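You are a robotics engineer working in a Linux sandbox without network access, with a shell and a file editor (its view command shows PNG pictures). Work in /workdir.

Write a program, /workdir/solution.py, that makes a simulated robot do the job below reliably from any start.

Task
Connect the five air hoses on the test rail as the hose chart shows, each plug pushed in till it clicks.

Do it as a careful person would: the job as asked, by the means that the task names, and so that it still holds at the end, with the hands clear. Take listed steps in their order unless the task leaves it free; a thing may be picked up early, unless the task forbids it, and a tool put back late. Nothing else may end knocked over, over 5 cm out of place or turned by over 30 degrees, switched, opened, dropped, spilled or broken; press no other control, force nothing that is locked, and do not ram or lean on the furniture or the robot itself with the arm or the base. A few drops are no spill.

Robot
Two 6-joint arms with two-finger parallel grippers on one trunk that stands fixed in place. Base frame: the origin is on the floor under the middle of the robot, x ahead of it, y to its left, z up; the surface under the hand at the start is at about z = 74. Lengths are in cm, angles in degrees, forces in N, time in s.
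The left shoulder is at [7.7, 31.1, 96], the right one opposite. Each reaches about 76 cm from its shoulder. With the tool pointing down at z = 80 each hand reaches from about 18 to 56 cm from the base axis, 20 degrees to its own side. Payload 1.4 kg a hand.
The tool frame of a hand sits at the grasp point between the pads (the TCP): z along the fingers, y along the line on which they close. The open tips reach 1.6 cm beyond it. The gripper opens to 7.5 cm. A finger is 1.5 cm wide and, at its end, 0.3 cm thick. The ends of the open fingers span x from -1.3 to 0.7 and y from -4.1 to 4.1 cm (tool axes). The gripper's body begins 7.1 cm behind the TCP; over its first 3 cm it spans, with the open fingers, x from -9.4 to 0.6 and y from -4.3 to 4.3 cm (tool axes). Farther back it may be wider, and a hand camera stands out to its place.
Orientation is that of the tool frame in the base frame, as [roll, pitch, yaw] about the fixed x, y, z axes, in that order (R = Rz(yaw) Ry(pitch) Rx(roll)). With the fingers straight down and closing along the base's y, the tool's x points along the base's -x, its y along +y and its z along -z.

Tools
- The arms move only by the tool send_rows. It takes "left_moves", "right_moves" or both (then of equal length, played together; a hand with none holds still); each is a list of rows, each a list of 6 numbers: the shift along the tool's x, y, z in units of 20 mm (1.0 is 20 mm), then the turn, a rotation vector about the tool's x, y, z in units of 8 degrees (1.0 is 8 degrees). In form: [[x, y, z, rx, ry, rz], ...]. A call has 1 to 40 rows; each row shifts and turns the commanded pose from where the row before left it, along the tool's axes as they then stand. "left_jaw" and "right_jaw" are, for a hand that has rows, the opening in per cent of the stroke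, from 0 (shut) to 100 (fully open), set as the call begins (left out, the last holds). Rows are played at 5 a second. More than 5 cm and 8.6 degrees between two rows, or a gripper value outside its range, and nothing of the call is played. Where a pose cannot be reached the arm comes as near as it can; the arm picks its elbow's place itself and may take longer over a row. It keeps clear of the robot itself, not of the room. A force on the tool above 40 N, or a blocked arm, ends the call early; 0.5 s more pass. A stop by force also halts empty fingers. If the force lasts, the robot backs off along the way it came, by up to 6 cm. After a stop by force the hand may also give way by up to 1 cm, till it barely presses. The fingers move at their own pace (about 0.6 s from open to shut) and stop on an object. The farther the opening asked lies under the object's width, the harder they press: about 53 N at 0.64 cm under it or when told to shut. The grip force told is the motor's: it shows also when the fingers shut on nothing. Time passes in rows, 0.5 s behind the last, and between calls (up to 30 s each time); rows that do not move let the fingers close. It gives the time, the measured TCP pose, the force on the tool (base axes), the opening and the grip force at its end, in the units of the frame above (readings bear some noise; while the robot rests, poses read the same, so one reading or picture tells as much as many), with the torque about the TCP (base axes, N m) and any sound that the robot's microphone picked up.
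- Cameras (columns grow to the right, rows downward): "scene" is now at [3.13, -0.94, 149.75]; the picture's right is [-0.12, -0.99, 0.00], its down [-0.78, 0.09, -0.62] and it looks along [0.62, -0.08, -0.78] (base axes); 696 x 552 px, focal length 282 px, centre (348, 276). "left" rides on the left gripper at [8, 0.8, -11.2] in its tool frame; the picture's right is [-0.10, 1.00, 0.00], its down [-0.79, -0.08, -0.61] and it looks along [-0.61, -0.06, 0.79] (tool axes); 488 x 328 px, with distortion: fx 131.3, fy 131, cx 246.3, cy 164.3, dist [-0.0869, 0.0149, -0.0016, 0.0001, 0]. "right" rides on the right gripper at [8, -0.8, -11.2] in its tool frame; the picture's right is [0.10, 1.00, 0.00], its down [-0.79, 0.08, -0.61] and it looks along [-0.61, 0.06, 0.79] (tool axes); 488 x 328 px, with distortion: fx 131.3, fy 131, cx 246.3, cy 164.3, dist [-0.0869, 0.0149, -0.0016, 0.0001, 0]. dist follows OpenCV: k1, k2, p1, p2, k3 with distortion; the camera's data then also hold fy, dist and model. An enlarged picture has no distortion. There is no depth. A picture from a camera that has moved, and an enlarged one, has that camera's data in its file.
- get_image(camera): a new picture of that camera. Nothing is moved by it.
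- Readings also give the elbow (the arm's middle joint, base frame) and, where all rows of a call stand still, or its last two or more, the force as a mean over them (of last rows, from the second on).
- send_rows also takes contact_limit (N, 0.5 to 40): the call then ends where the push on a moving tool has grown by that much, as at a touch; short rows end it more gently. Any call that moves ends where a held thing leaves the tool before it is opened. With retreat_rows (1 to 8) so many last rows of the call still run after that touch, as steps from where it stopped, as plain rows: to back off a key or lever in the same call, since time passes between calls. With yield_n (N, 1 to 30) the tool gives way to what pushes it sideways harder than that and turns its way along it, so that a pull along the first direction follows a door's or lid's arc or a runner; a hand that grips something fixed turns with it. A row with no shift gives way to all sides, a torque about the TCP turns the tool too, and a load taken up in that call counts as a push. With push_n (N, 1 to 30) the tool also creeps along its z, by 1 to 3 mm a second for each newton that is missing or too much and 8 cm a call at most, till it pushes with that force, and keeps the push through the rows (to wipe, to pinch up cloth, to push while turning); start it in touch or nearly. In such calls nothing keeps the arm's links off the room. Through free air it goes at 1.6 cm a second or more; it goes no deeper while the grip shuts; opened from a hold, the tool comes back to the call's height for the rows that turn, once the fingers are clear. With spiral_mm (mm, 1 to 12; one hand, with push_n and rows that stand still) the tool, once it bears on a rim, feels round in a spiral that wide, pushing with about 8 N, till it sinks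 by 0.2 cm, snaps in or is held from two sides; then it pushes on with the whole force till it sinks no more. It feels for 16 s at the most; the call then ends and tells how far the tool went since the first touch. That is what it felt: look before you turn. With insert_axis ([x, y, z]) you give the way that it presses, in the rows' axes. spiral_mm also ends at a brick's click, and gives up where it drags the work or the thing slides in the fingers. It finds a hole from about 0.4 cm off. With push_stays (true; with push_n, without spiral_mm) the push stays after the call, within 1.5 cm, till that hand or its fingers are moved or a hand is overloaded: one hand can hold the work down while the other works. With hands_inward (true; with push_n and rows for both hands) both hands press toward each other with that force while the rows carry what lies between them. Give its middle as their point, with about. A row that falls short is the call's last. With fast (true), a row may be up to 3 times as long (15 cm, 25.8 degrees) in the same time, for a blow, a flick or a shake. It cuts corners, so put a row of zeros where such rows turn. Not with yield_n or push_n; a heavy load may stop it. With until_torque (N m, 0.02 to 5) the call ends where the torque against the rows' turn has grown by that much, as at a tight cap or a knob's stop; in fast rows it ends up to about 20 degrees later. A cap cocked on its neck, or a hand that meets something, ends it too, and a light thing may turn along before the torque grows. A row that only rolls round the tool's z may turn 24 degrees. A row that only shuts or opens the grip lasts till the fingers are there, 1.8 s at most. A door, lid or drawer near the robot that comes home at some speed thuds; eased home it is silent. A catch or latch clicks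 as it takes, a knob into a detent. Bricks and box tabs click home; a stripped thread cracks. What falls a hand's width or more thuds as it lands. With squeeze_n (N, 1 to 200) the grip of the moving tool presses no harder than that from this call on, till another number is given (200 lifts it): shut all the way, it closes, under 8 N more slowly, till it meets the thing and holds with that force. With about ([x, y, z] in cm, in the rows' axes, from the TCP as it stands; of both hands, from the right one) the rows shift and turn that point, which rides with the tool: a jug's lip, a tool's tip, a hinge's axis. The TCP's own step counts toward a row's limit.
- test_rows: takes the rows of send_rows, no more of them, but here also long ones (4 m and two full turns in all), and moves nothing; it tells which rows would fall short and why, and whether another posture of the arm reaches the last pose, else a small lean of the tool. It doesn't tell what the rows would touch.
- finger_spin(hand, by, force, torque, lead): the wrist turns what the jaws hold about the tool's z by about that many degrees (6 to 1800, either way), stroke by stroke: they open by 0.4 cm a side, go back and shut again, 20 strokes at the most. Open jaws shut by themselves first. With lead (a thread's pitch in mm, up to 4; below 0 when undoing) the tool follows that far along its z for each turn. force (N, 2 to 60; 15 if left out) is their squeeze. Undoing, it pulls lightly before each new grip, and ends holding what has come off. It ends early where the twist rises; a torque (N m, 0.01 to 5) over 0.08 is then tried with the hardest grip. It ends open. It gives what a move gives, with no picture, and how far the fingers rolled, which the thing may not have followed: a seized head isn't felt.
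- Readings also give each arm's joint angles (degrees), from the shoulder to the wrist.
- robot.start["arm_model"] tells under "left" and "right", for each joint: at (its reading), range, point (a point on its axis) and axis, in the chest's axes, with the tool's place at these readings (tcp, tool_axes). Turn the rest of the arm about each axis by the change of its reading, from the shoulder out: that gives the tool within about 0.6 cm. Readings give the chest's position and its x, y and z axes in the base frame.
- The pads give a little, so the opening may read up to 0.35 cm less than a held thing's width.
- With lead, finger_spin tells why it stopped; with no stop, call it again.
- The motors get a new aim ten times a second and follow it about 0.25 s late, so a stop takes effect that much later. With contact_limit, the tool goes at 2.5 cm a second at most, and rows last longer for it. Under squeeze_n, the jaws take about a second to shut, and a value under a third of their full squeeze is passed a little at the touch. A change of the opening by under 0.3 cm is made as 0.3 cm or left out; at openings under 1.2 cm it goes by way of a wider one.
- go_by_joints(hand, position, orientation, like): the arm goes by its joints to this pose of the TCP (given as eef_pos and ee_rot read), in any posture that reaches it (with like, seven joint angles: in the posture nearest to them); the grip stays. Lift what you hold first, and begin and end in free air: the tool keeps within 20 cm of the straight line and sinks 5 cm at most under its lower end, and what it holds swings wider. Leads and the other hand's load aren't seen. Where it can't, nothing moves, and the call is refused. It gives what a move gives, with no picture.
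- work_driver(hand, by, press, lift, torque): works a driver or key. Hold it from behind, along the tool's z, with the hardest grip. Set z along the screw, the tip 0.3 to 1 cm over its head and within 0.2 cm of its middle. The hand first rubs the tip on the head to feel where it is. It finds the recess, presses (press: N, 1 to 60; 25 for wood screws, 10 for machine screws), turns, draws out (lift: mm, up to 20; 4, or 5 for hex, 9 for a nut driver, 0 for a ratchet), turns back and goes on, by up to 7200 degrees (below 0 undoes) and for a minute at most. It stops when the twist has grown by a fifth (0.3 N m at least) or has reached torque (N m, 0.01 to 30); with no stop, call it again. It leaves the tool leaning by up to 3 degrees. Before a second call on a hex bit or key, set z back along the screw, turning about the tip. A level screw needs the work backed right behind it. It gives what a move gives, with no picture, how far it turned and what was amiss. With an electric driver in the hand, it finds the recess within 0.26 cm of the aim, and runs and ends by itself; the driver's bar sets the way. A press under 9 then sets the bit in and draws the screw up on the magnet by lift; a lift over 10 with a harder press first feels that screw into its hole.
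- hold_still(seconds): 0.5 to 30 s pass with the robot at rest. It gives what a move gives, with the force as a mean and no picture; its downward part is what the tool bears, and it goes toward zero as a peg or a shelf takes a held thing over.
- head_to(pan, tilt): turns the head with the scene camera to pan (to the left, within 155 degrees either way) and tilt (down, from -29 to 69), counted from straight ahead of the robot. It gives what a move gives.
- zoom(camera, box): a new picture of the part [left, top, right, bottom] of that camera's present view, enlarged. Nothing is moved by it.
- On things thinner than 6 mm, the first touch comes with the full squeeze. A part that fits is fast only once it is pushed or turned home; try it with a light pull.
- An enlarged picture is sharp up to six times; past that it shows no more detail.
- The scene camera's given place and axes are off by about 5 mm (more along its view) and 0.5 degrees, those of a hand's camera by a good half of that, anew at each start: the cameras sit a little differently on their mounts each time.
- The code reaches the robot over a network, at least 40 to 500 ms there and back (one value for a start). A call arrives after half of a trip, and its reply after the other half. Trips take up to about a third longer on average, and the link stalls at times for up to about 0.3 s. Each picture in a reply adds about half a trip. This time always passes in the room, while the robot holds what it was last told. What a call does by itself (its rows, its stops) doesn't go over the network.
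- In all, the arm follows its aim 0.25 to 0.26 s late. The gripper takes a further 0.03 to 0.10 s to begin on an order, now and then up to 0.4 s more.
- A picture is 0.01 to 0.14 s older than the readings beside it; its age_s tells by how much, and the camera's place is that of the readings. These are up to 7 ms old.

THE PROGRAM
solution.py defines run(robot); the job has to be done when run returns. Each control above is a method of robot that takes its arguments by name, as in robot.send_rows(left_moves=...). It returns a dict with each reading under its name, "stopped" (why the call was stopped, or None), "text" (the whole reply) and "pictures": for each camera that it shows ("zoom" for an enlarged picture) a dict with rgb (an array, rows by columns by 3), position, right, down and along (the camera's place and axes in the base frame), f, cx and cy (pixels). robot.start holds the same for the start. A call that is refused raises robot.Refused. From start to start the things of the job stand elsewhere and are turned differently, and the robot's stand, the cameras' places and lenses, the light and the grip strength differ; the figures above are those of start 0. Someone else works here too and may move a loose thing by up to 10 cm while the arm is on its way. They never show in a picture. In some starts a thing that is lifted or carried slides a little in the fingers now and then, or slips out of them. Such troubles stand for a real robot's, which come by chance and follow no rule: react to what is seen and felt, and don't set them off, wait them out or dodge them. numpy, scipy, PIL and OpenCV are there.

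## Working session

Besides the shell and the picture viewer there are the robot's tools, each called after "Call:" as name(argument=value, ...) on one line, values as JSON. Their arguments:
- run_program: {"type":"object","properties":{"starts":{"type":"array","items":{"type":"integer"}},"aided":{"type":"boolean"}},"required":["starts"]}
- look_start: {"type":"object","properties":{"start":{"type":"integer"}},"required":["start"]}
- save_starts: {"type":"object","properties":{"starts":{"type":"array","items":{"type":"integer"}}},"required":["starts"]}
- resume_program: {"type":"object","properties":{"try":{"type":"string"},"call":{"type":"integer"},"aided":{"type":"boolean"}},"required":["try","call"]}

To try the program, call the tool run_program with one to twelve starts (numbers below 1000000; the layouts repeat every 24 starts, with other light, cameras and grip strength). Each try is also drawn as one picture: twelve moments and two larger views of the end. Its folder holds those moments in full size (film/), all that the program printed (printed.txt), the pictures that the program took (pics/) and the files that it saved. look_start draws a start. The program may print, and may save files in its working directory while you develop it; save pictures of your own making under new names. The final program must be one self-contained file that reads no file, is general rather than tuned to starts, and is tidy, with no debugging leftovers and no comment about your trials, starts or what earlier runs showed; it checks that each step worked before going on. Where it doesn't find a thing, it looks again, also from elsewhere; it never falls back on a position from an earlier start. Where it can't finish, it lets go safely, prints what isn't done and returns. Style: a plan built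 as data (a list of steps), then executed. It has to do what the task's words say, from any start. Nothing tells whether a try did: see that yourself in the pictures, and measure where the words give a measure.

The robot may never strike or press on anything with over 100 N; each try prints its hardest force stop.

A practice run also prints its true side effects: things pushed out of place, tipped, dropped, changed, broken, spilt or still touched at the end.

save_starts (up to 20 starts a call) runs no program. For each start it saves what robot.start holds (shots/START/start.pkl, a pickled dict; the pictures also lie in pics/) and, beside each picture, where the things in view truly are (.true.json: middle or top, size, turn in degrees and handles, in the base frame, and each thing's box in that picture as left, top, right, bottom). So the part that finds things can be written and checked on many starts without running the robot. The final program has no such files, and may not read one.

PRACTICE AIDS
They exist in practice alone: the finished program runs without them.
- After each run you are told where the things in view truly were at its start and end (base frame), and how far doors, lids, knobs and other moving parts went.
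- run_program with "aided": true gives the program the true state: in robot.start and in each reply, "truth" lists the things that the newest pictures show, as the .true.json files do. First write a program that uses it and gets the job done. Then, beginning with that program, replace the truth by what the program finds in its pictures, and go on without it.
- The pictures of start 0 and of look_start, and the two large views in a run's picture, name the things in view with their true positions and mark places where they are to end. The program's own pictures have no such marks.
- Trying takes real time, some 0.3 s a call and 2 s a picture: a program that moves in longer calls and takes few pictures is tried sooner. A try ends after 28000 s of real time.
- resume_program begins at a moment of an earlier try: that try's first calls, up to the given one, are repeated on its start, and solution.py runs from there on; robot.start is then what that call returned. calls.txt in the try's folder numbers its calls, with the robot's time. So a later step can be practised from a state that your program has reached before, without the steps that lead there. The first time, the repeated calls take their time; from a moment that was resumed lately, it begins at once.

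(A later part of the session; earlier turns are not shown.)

View /workdir/pics/m0.png

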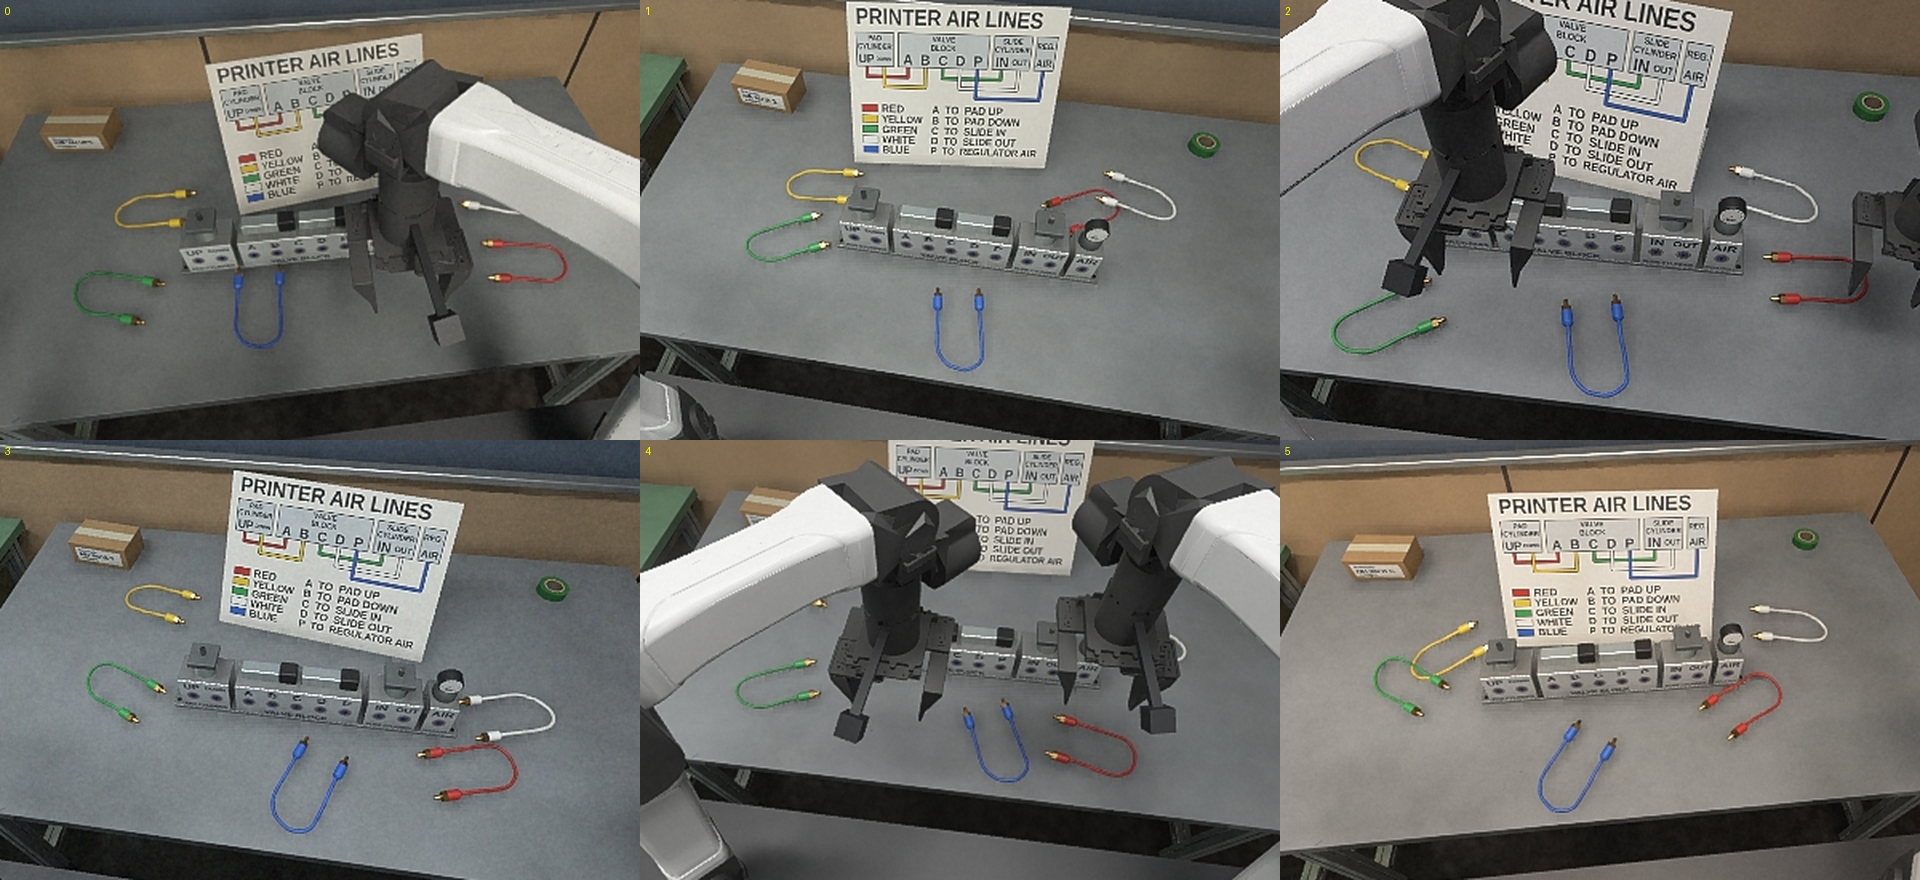

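View /workdir/pics/m2.png

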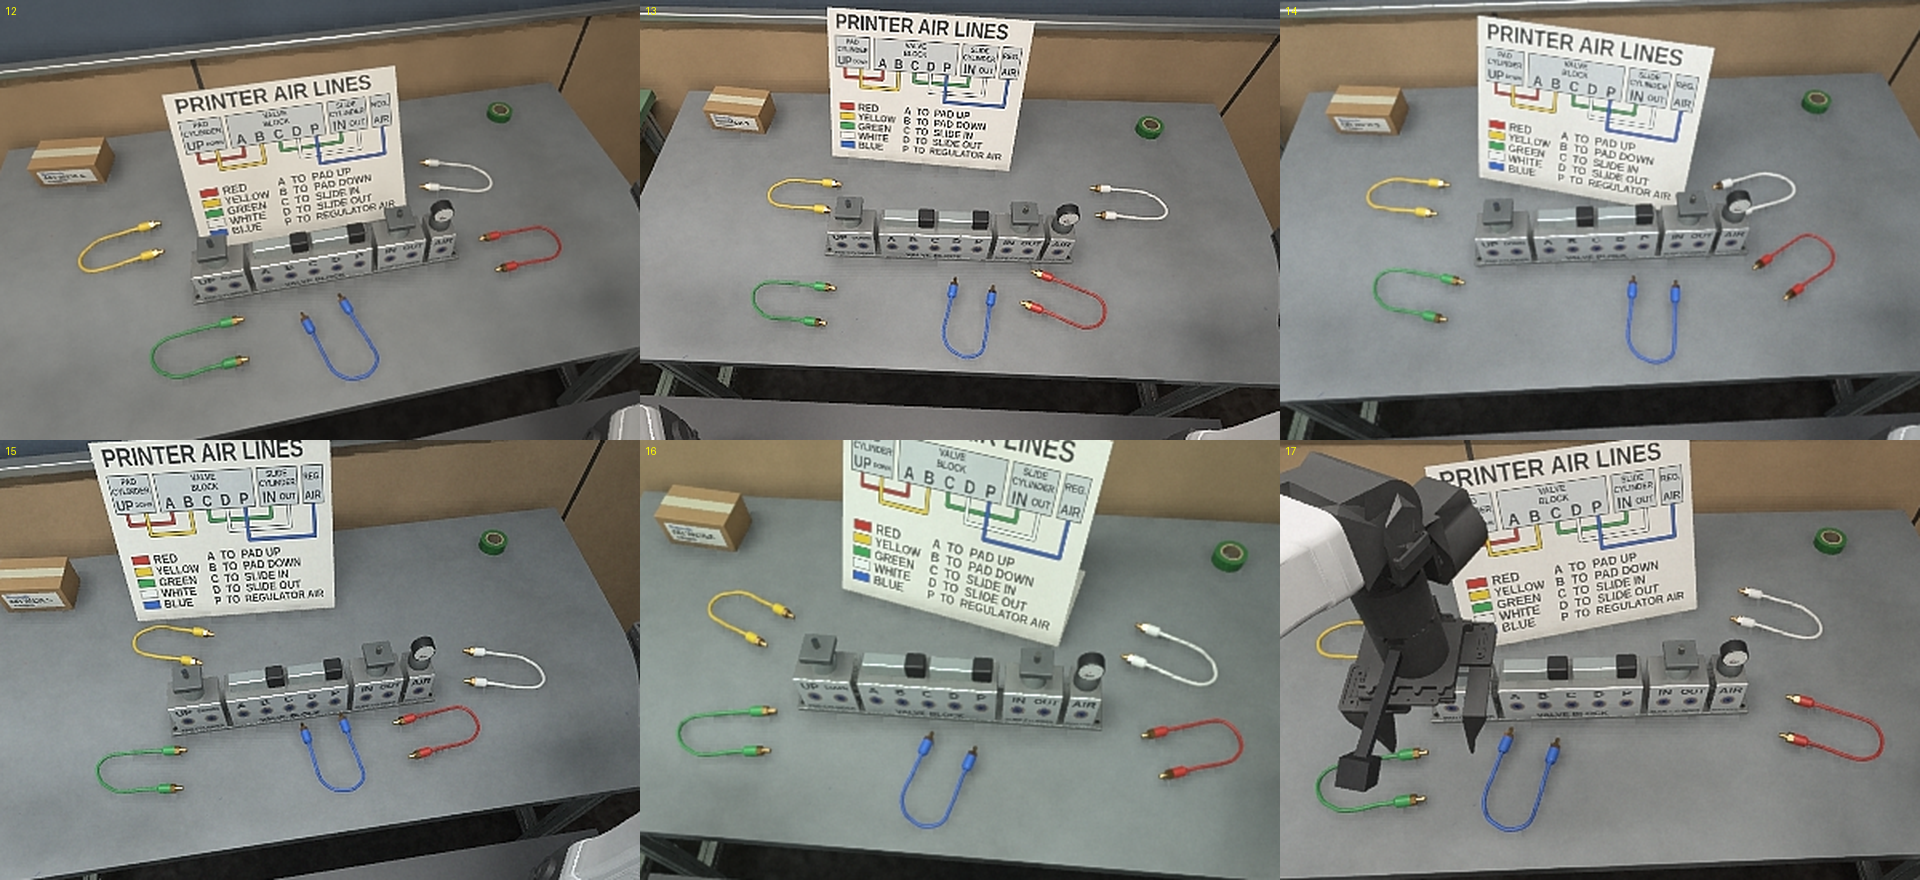

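View /workdir/pics/m1.png

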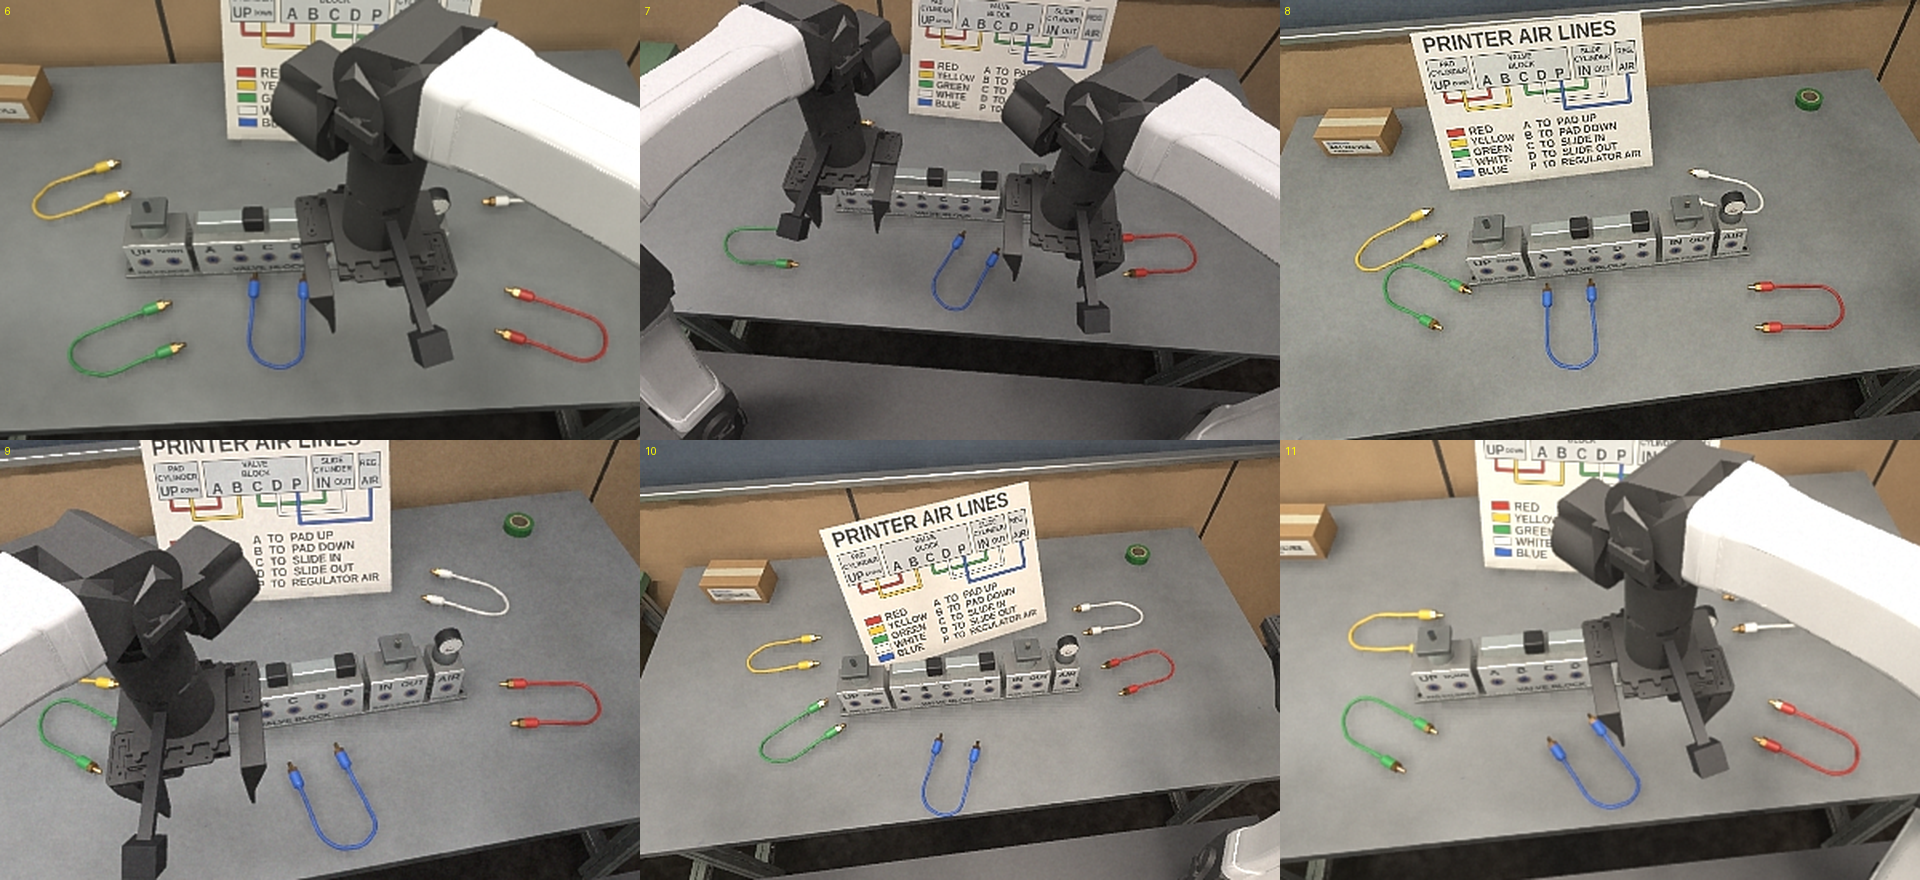

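View /workdir/pics/m3.png

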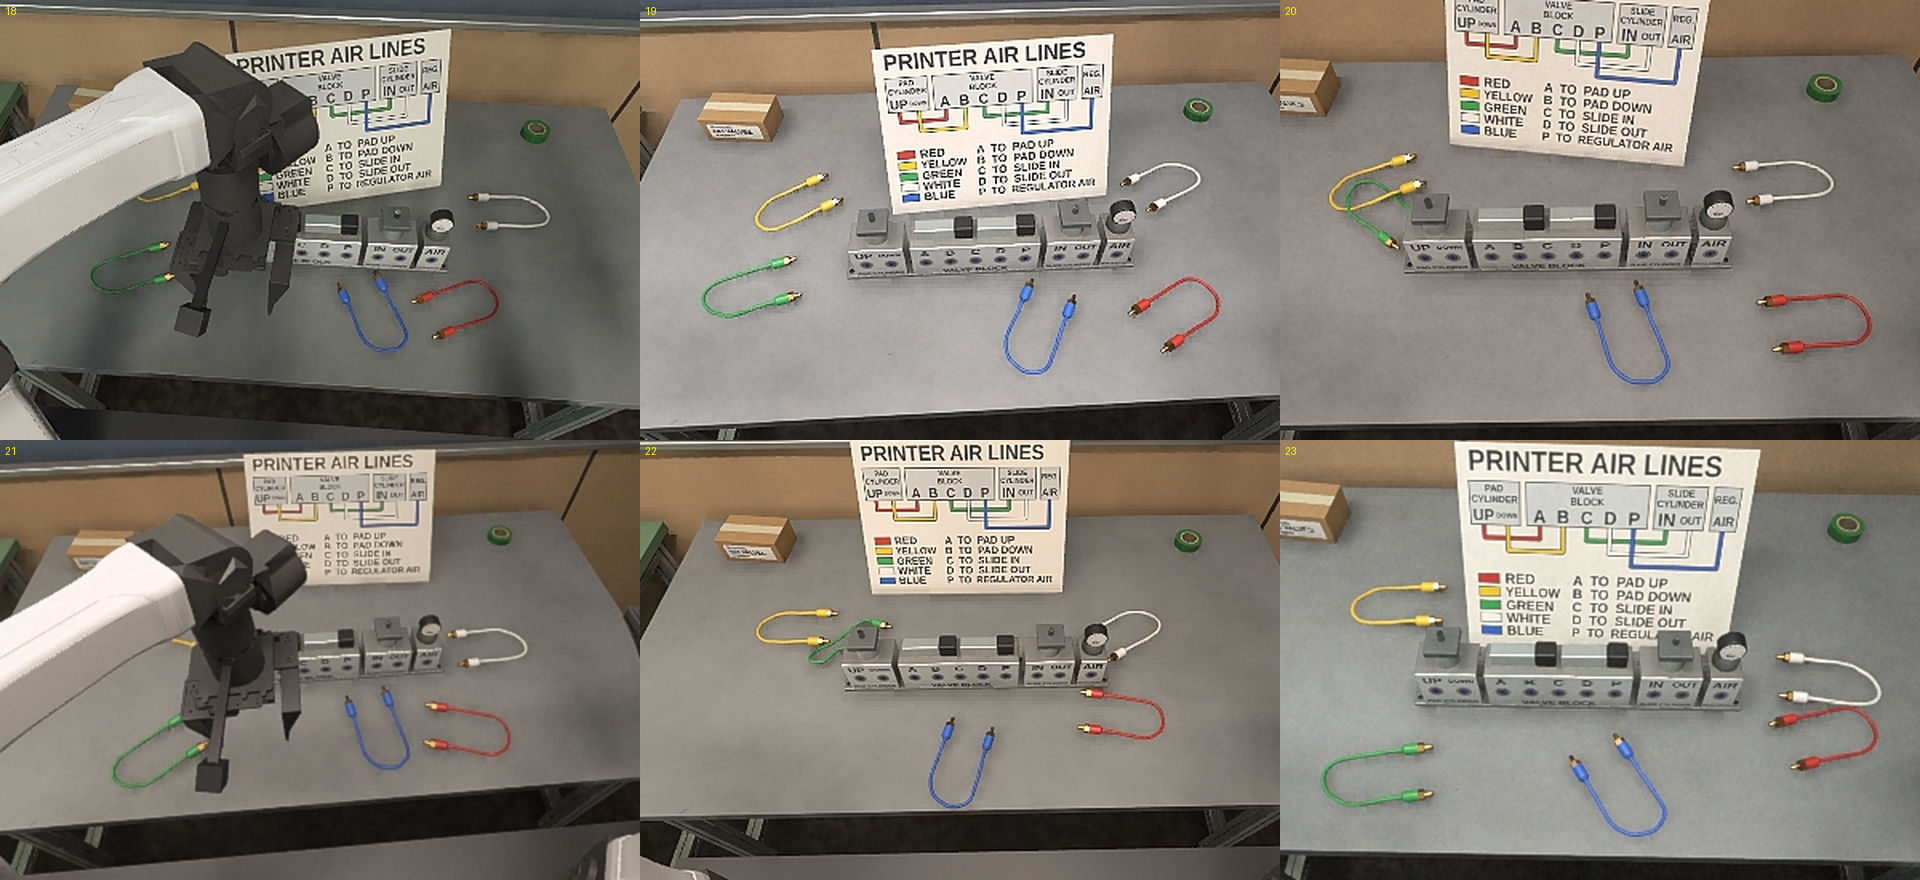

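```bash
cd /workdir; cat > solution.py <<'E'
import numpy as np, pickle
def run(robot):
    r=robot.head_to(pan=0,tilt=55)
    print(r['text'], r.keys(), r['pictures'].keys())
    r=robot.get_image(camera='scene')
    print(r['text'])
    p=r['pictures']['scene']
    def proj(X):
        d=np.array(X)-p['position']
        return np.array([p['cx']+p['f']*d@p['right']/(d@p['along']),p['cy']+p['f']*d@p['down']/(d@p['along'])])
    for X,w in [([56,0,78],80),([56,12,78],58),([56,-12,78],58),([56,12,78],25),([40,0,75],40),([50,30,75],40)]:
        c=proj(X)
        z=robot.zoom(camera='scene',box=[int(c[0]-w),int(c[1]-w*0.6),int(c[0]+w),int(c[1]+w*0.6)])
        print(z['text'],{k:(v if k!='rgb' else v.shape) for k,v in z['pictures']['zoom'].items()})
    for b in ([146,60,346,260],[200,100,290,190]):
        z=robot.zoom(camera='left',box=b)
        print(z['text'],{k:(v if k!='rgb' else v.shape) for k,v in z['pictures']['zoom'].items()})
    r=robot.send_rows(left_moves=[[0,0,0,0,0,0]]*4,left_jaw=20)
    print(r['text'],r.keys(),r['pictures'].keys())
    z=robot.zoom(camera='left',box=[146,60,346,260])
    print(robot.test_rows(left_moves=[[-30,0,0,0,0,0]]))
    print([m for m in dir(robot) if not m.startswith('_')])
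E
```

```text
(no output)
```

Call:
run_program(starts=[3], aided=true)

```text
start 3: the program ran to its end; ended at 7 s after 13 calls; force stops 0; side effects: none; picture: runs/004_start3/film.png
truly, at the start (base frame, cm): red air hose middle [43.9, -29.7, 74.5]; red plug middle [37.7, -22.7, 74.8], turned 17.0 degrees; red plug middle [45.0, -20.4, 74.8], turned 17.0 degrees; yellow air hose middle [75.6, 38.0, 74.5]; yellow plug middle [77.2, 28.7, 74.8], turned 166.0 degrees; yellow plug middle [69.8, 30.5, 74.8], turned 166.0 degrees; green air hose middle [52.4, 38.9, 74.5]; green plug middle [52.3, 29.5, 74.8], turned 155.0 degrees; green plug middle [45.3, 32.7, 74.8], turned 156.0 degrees; white air hose middle [55.8, -37.7, 74.5]; white plug middle [49.6, -30.6, 74.8], turned 17.0 degrees; white plug middle [56.8, -28.4, 74.8], turned 17.0 degrees; blue air hose middle [34.0, 0.9, 74.5]; blue plug middle [43.4, 1.2, 74.8], turned -112.0 degrees; blue plug middle [40.6, -5.8, 74.8], turned -112.0 degrees
truly, at the end (base frame, cm): red air hose middle [43.9, -29.7, 74.5]; red plug middle [37.7, -22.7, 74.8], turned 17.0 degrees; red plug middle [45.0, -20.4, 74.8], turned 17.0 degrees; yellow air hose middle [75.6, 38.0, 74.5]; yellow plug middle [77.2, 28.7, 74.8], turned 166.0 degrees; yellow plug middle [69.8, 30.5, 74.8], turned 166.0 degrees; green air hose middle [52.4, 38.9, 74.5]; green plug middle [52.3, 29.5, 74.8], turned 155.0 degrees; green plug middle [45.3, 32.7, 74.8], turned 156.0 degrees; white air hose middle [55.8, -37.7, 74.5]; white plug middle [49.6, -30.6, 74.8], turned 17.0 degrees; white plug middle [56.8, -28.4, 74.8], turned 17.0 degrees; blue air hose middle [34.0, 0.9, 74.5]; blue plug middle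 [43.4, 1.2, 74.8], turned -112.0 degrees; blue plug middle [40.6, -5.8, 74.8], turned -112.0 degrees
s end (1 is at the shoulder); short by 52.0 cm and 0.0 degrees; no clear posture reaches the last pose from here)', 'left hand would fall short': 'row 1 (row 1: joint 4 at its end (1 is at the shoulder); short by 52.0 cm and 0.0 degrees; no clear posture reaches the last pose from here)', 'truth': [{'name': 'red air hose', 'centre': [43.9, -29.7, 74.5], 'corners': [[42.6, -34.3, 74.3], [48.1, -32.2, 74.3], [45.6, -22.5, 74.8], [38.4, -24.8, 74.8]], 'top_z': 74.8}, {'name': 'red plug', 'centre': [37.7, -22.7, 74.8], 'size': [1.7, 1.7, 4.3], 'yaw': 17.0, 'tilt': 90, 'foot_top_z': [74.0, 75.7]}, {'name': 'red plug', 'centre': [45.0, -20.4, 74.8], 'size': [1.7, 1.7, 4.3], 'yaw': 17.0, 'tilt': 90, 'foot_top_z': [74.0, 75.7]}, {'name': 'yellow air hose', 'centre': [75.6, 38.0, 74.5], 'corners': [[77.7, 30.9, 74.8], [78.5, 41.7, 74.3], [73.9, 42.6, 74.3], [70.3, 32.7, 74.8]], 'top_z': 74.8}, {'name': 'yellow plug', 'centre': [77.2, 28.7, 74.8], 'size': [1.7, 1.7, 4.3], 'yaw': 166.0, 'tilt': 90, 'foot_top_z': [74.0, 75.7]}, {'name': 'yellow plug', 'centre': [69.8, 30.5, 74.8], 'size': [1.7, 1.7, 4.3], 'yaw': 166.0, 'tilt': 90, 'foot_top_z': [74.0, 75.7]}, {'name': 'green air hose', 'centre': [52.4, 38.9, 74.5], 'corners': [[53.2, 31.6, 74.8], [56.8, 41.7, 74.3], [51.8, 43.3, 74.3], [46.3, 34.7, 74.8]], 'top_z': 74.8}, {'name': 'green plug', 'centre': [52.3, 29.5, 74.8], 'size': [1.7, 1.7, 4.3], 'yaw': 155.0, 'tilt': 90, 'foot_top_z': [74.0, 75.7]}, {'name': 'green plug', 'centre': [45.3, 32.7, 74.8], 'size': [1.7, 1.7, 4.3], 'yaw': 156.0, 'tilt': 90, 'foot_top_z': [74.0, 75.7]}, {'name': 'white air hose', 'centre': [55.8, -37.7, 74.5], 'corners': [[54.3, -42.7, 74.3], [59.2, -40.6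, 74.3], [57.5, -30.5, 74.8], [50.3, -32.8, 74.8]], 'top_z': 74.8}, {'name': 'white plug', 'centre': [49.6, -30.6, 74.8], 'size': [1.7, 1.7, 4.3], 'yaw': 17.0, 'tilt': 90, 'foot_top_z': [74.0, 75.7]}, {'name': 'white plug', 'centre': [56.8, -28.4, 74.8], 'size': [1.7, 1.7, 4.3], 'yaw': 17.0, 'tilt': 90, 'foot_top_z': [74.0, 75.7]}, {'name': 'blue air hose', 'centre': [34.0, 0.9, 74.5], 'corners': [[38.5, -5.0, 74.8], [41.3, 2.1, 74.8], [31.4, 4.5, 74.3], [29.3, -0.8, 74.3]], 'top_z': 74.8}, {'name': 'blue plug', 'centre': [43.4, 1.2, 74.8], 'size': [1.7, 1.7, 4.3], 'yaw': -112.0, 'tilt': 90, 'foot_top_z': [74.0, 75.7]}, {'name': 'blue plug', 'centre': [40.6, -5.8, 74.8], 'size': [1.7, 1.7, 4.3], 'yaw': -112.0, 'tilt': 90, 'foot_top_z': [74.0, 75.7]}], 'pictures': {}}
['Refused', 'start']
```

```bash
cd /workdir/runs/004_start3; ls . pics film; cut -c1-600 printed.txt | head -80; cat calls.txt
```

```text
.:
calls.txt
film
film.png
pics
printed.txt
solution.py

film:
00_0s.png
01_0s.png
02_1s.png
03_1s.png
04_1s.png
05_1s.png
06_7s.png
07_7s.png
08_7s.png
09_7s.png
10_7s.png
11_7s.png

pics:
000_left.json
000_left.png
000_right.json
000_right.png
000_scene.json
000_scene.png
002_scene.json
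002_scene.png
003_zoom.json
003_zoom.png
004_zoom.json
004_zoom.png
005_zoom.json
005_zoom.png
006_zoom.json
006_zoom.png
007_zoom.json
007_zoom.png
008_zoom.json
008_zoom.png
009_zoom.json
009_zoom.png
010_zoom.json
010_zoom.png
012_zoom.json
012_zoom.png
time_s: 1.2
left_eef_pos: [26.21, 46.19, 102.0]
left_ee_rot: [179.0, 0.0, -179.7]
left_contact_force: [0.0, 1.2, -0.7]
left_wrist_torque: [-0.02, -0.02, 0.0]
left_opening: 7.5
left_gripper_force: 0.0
left_joint angles: [-32.9, 5.0, 0.0, 90.3, 84.2, 90.9, -32.6]
left_elbow: [9.6, 32.3, 122.29]
right_eef_pos: [26.28, -46.25, 101.88]
right_ee_rot: [-179.0, 0.1, 179.6]
right_contact_force: [0.4, 0.4, -0.3]
right_wrist_torque: [-0.02, 0.01, 0.03]
right_opening: 7.5
right_gripper_force: 0.1
right_joint angles: [-33.0, 5.1, 0.0, 90.5, 83.8, 90.7, -32.6]
right_elbow: [9.6, -32.42, 122.31]
chest position: [-0.01, 0.0, 96.02]
chest axes: [[1.0, 0.0, 0.0], [0.0, 1.0, 0.0], [0.0, 0.0, 1.0]]
head pan, tilt: [0.1, 55.0] dict_keys(['stopped', 'text', 'time_s', 'left_eef_pos', 'left_ee_rot', 'left_contact_force', 'left_wrist_torque', 'left_opening', 'left_gripper_force', 'left_joint angles', 'left_elbow', 'right_eef_pos', 'right_ee_rot', 'right_contact_force', 'right_wrist_torque', 'right_opening', 'right_gripper_force', 'right_joint angles', 'right_elbow', 'chest position', 'chest axes', 'head pan, tilt', 'truth', 'pictures']) dict_keys([])
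taken
4.35 times; it has an f, cx and cy of its own {'position': array([2.8100e+00, 1.0000e-02, 1.4927e+02]), 'right': array([ 0.0016, -1.    ,  0.    ]), 'down': array([-0.8194, -0.0013, -0.5732]), 'along': array([ 0.5732,  0.0009, -0.8194]), 'f': 1319.5, 'cx': 348.0, 'cy': 319.5, 'age_s': 0.042, 'rgb': (552, 696, 3)}
6.00 times; it has an f, cx and cy of its own {'position': array([2.8100e+00, 1.0000e-02, 1.4927e+02]), 'right': array([ 0.0016, -1.    ,  0.    ]), 'down': array([-0.8194, -0.0013, -0.5732]), 'along': array([ 0.5732,  0.0009, -0.8194]), 'f': 1820.0, 'cx': 594.0, 'cy': 336.0, 'age_s': 0.035, 'rgb': (552, 696, 3)}
6.00 times; it has an f, cx and cy of its own {'position': array([2.8100e+00, 1.0000e-02, 1.4927e+02]), 'right': array([ 0.0016, -1.    ,  0.    ]), 'down': array([-0.8194, -0.0013, -0.5732]), 'along': array([ 0.5732,  0.0009, -0.8194]), 'f': 1820.0, 'cx': 102.0, 'cy': 336.0, 'age_s': 0.049, 'rgb': (552, 696, 3)}
13.92 times; it has an f, cx and cy of its own {'position': array([2.8100e+00, 1.0000e-02, 1.4927e+02]), 'right': array([ 0.0016, -1.    ,  0.    ]), 'down': array([-0.8194, -0.0013, -0.5732]), 'along': array([ 0.5732,  0.0009, -0.8194]), 'f': 4222.3, 'cx': 918.7, 'cy': 415.2, 'age_s': 0.033, 'rgb': (552, 696, 3)}
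8.70 times; it has an f, cx and cy of its own {'position': array([2.8100e+00, 1.0000e-02, 1.4927e+02]), 'right': array([ 0.0016, -1.    ,  0.    ]), 'down': array([-0.8194, -0.0013, -0.5732]), 'along': array([ 0.5732,  0.0009, -0.8194]), 'f': 2639.0, 'cx': 348.0, 'cy': -106.8, 'age_s': 0.05, 'rgb': (552, 696, 3)}
8.70 times; it has an f, cx and cy of its own {'position': array([2.8100e+00, 1.0000e-02, 1.4927e+02]), 'right': array([ 0.0016, -1.    ,  0.    ]), 'down': array([-0.8194, -0.0013, -0.5732]), 'along': array([ 0.5732,  0.0009, -0.8194]), 'f': 2639.0, 'cx': 1252.8, 'cy': 162.9, 'age_s': 0.043, 'rgb': (552, 696, 3)}
1.48 times; it has an f, cx and cy of its own {'position': array([ 18.28,  46.77, 113.17]), 'right': array([0.0922, 0.9956, 0.0157]), 'down': array([ 0.7879, -0.0825,  0.6103]), 'along': array([ 0.6089, -0.0439, -0.7921]), 'f': 194.6, 'cx': 244.5, 'cy': 170.1, 'age_s': 0.041, 'rgb': (327, 488, 3)}
3.54 times; it has an f, cx and cy of its own {'position': array([ 18.28,  46.77, 113.17]), 'right': array([0.0922, 0.9956, 0.0157]), 'down': array([ 0.7879, -0.0825,  0.6103]), 'along': array([ 0.6089, -0.0439, -0.7921]), 'f': 464.5, 'cx': 248.7, 'cy': 234.7, 'age_s': 0.044, 'rgb': (327, 488, 3)}
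time_s: 6.4
left_eef_pos: [26.21, 46.18, 102.0]
left_ee_rot: [179.0, 0.0, -179.7]
left_contact_force: [0.1, 1.7, 0.2]
left_mean force: [-0.03, 0.03, 0.23]
left_wrist_torque: [0.0, 0.04, -0.04]
left_opening: 1.45
left_gripper_force: 0.1
left_joint angles: [-32.9, 5.0, 0.0, 90.3, 84.2, 90.9, -32.6]
left_elbow: [9.6, 32.3, 122.29]
right_eef_pos: [26.28, -46.25, 101.88]
right_ee_rot: [-179.0, 0.1, 179.6]
right_contact_force: [1.1, 0.3, 0.4]
right_mean force: [0.06, -0.07, 0.08]
right_wrist_torque: [0.04, 0.01, -0.02]
right_opening: 7.5
right_gripper_force: 0.1
right_joint angles: [-33.0, 5.1, 0.0, 90.5, 83.8, 90.7, -32.6]
right_elbow: [9.6, -32.42, 122.31]
left joints allow a turn about the tool's z of: [80.0, -160.0]
chest position: [-0.01, 0.0, 96.02]
chest axes: [[1.0, 0.0, 0.0], [0.0, 1.0, 0.0], [0.0, 0.0, 1.0]]
head pan, tilt: [0.1, 55.0] dict_keys(['stopped', 'text', 'time_s', 'left_eef_pos', 'left_ee_rot', 'left_contact_force', 'left_mean force', 'left_wrist_torque', 'left_opening', 'left_gripper_force', 'left_joint angles', 'left_elbow', 'right_eef_pos', 'right_ee_rot', 'right_contact_force', 'right_mean force', 'right_wrist_torque', 'right_opening', 'right_gripper_force', 'right_joint angles', 'right_elbow', "left joints allow a turn about the tool's z of", 'chest position', 'chest axes', 'head pan, tilt', 'truth', 'pictures']) dict_keys([])
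{'stopped': None, 'text': 'left hand would fall short: row 1 (row 1: joint 4 at its end (1 is at the shoulder); short by 52.0 cm and 0.0 degrees; no clear posture reaches the last pose from here)', 'left hand would fall short': 'row 1 (row 1: joint 4 at its end (1 is at the shoulder); short by 52.0 cm and 0.0 degrees; no clear posture reaches the last pose from here)', 'truth': [{'name': 'red air hose', 'centre': [43.9, -29.7, 74.5], 'corners': [[42.6, -34.3, 74.3], [48.1, -32.2, 74.3], [45.6, -22.5, 74.8], [38.4, -24.8, 74.8]], 'top_z': 74.8}, {'name': 'red plug', 'centre': [37.7, -22.7, 74.8
['Refused', 'start']
1 1.2 s head_to
2 1.5 s get_image
3 1.8 s zoom
4 2.2 s zoom
5 2.6 s zoom
6 2.9 s zoom
7 3.3 s zoom
8 3.6 s zoom
9 4.0 s zoom
10 4.4 s zoom
11 6.4 s send_rows
12 6.7 s zoom
13 7.0 s test_rows
```

```bash
cd /workdir; cat > mont.py <<'E'
import sys
from PIL import Image, ImageDraw
def mont(files,out,cols=2,scale=1.0):
    ims=[Image.open(f).convert('RGB') for f in files]
    w=int(max(i.width for i in ims)*scale); h=int(max(i.height for i in ims)*scale)
    M=Image.new('RGB',(cols*w,((len(ims)+cols-1)//cols)*h))
    for k,(i,f) in enumerate(zip(ims,files)):
        i=i.resize((int(i.width*scale),int(i.height*scale)),Image.LANCZOS)
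        ImageDraw.Draw(i).text((4,4),f.split('/')[-1],fill='yellow')
        M.paste(i,((k%cols)*w,(k//cols)*h))
    M.save(out)
if __name__=='__main__':
    mont(sys.argv[4:],sys.argv[1],int(sys.argv[2]),float(sys.argv[3]))
E
cd runs/004_start3/pics; python3 /workdir/mont.py /workdir/pics/a.png 2 1 00[4-7]_zoom.png;  python3 /workdir/mont.py /workdir/pics/b.png 2 1.3 000_left.png 009_zoom.png 010_zoom.png 012_zoom.png
```

```text
(no output)
```

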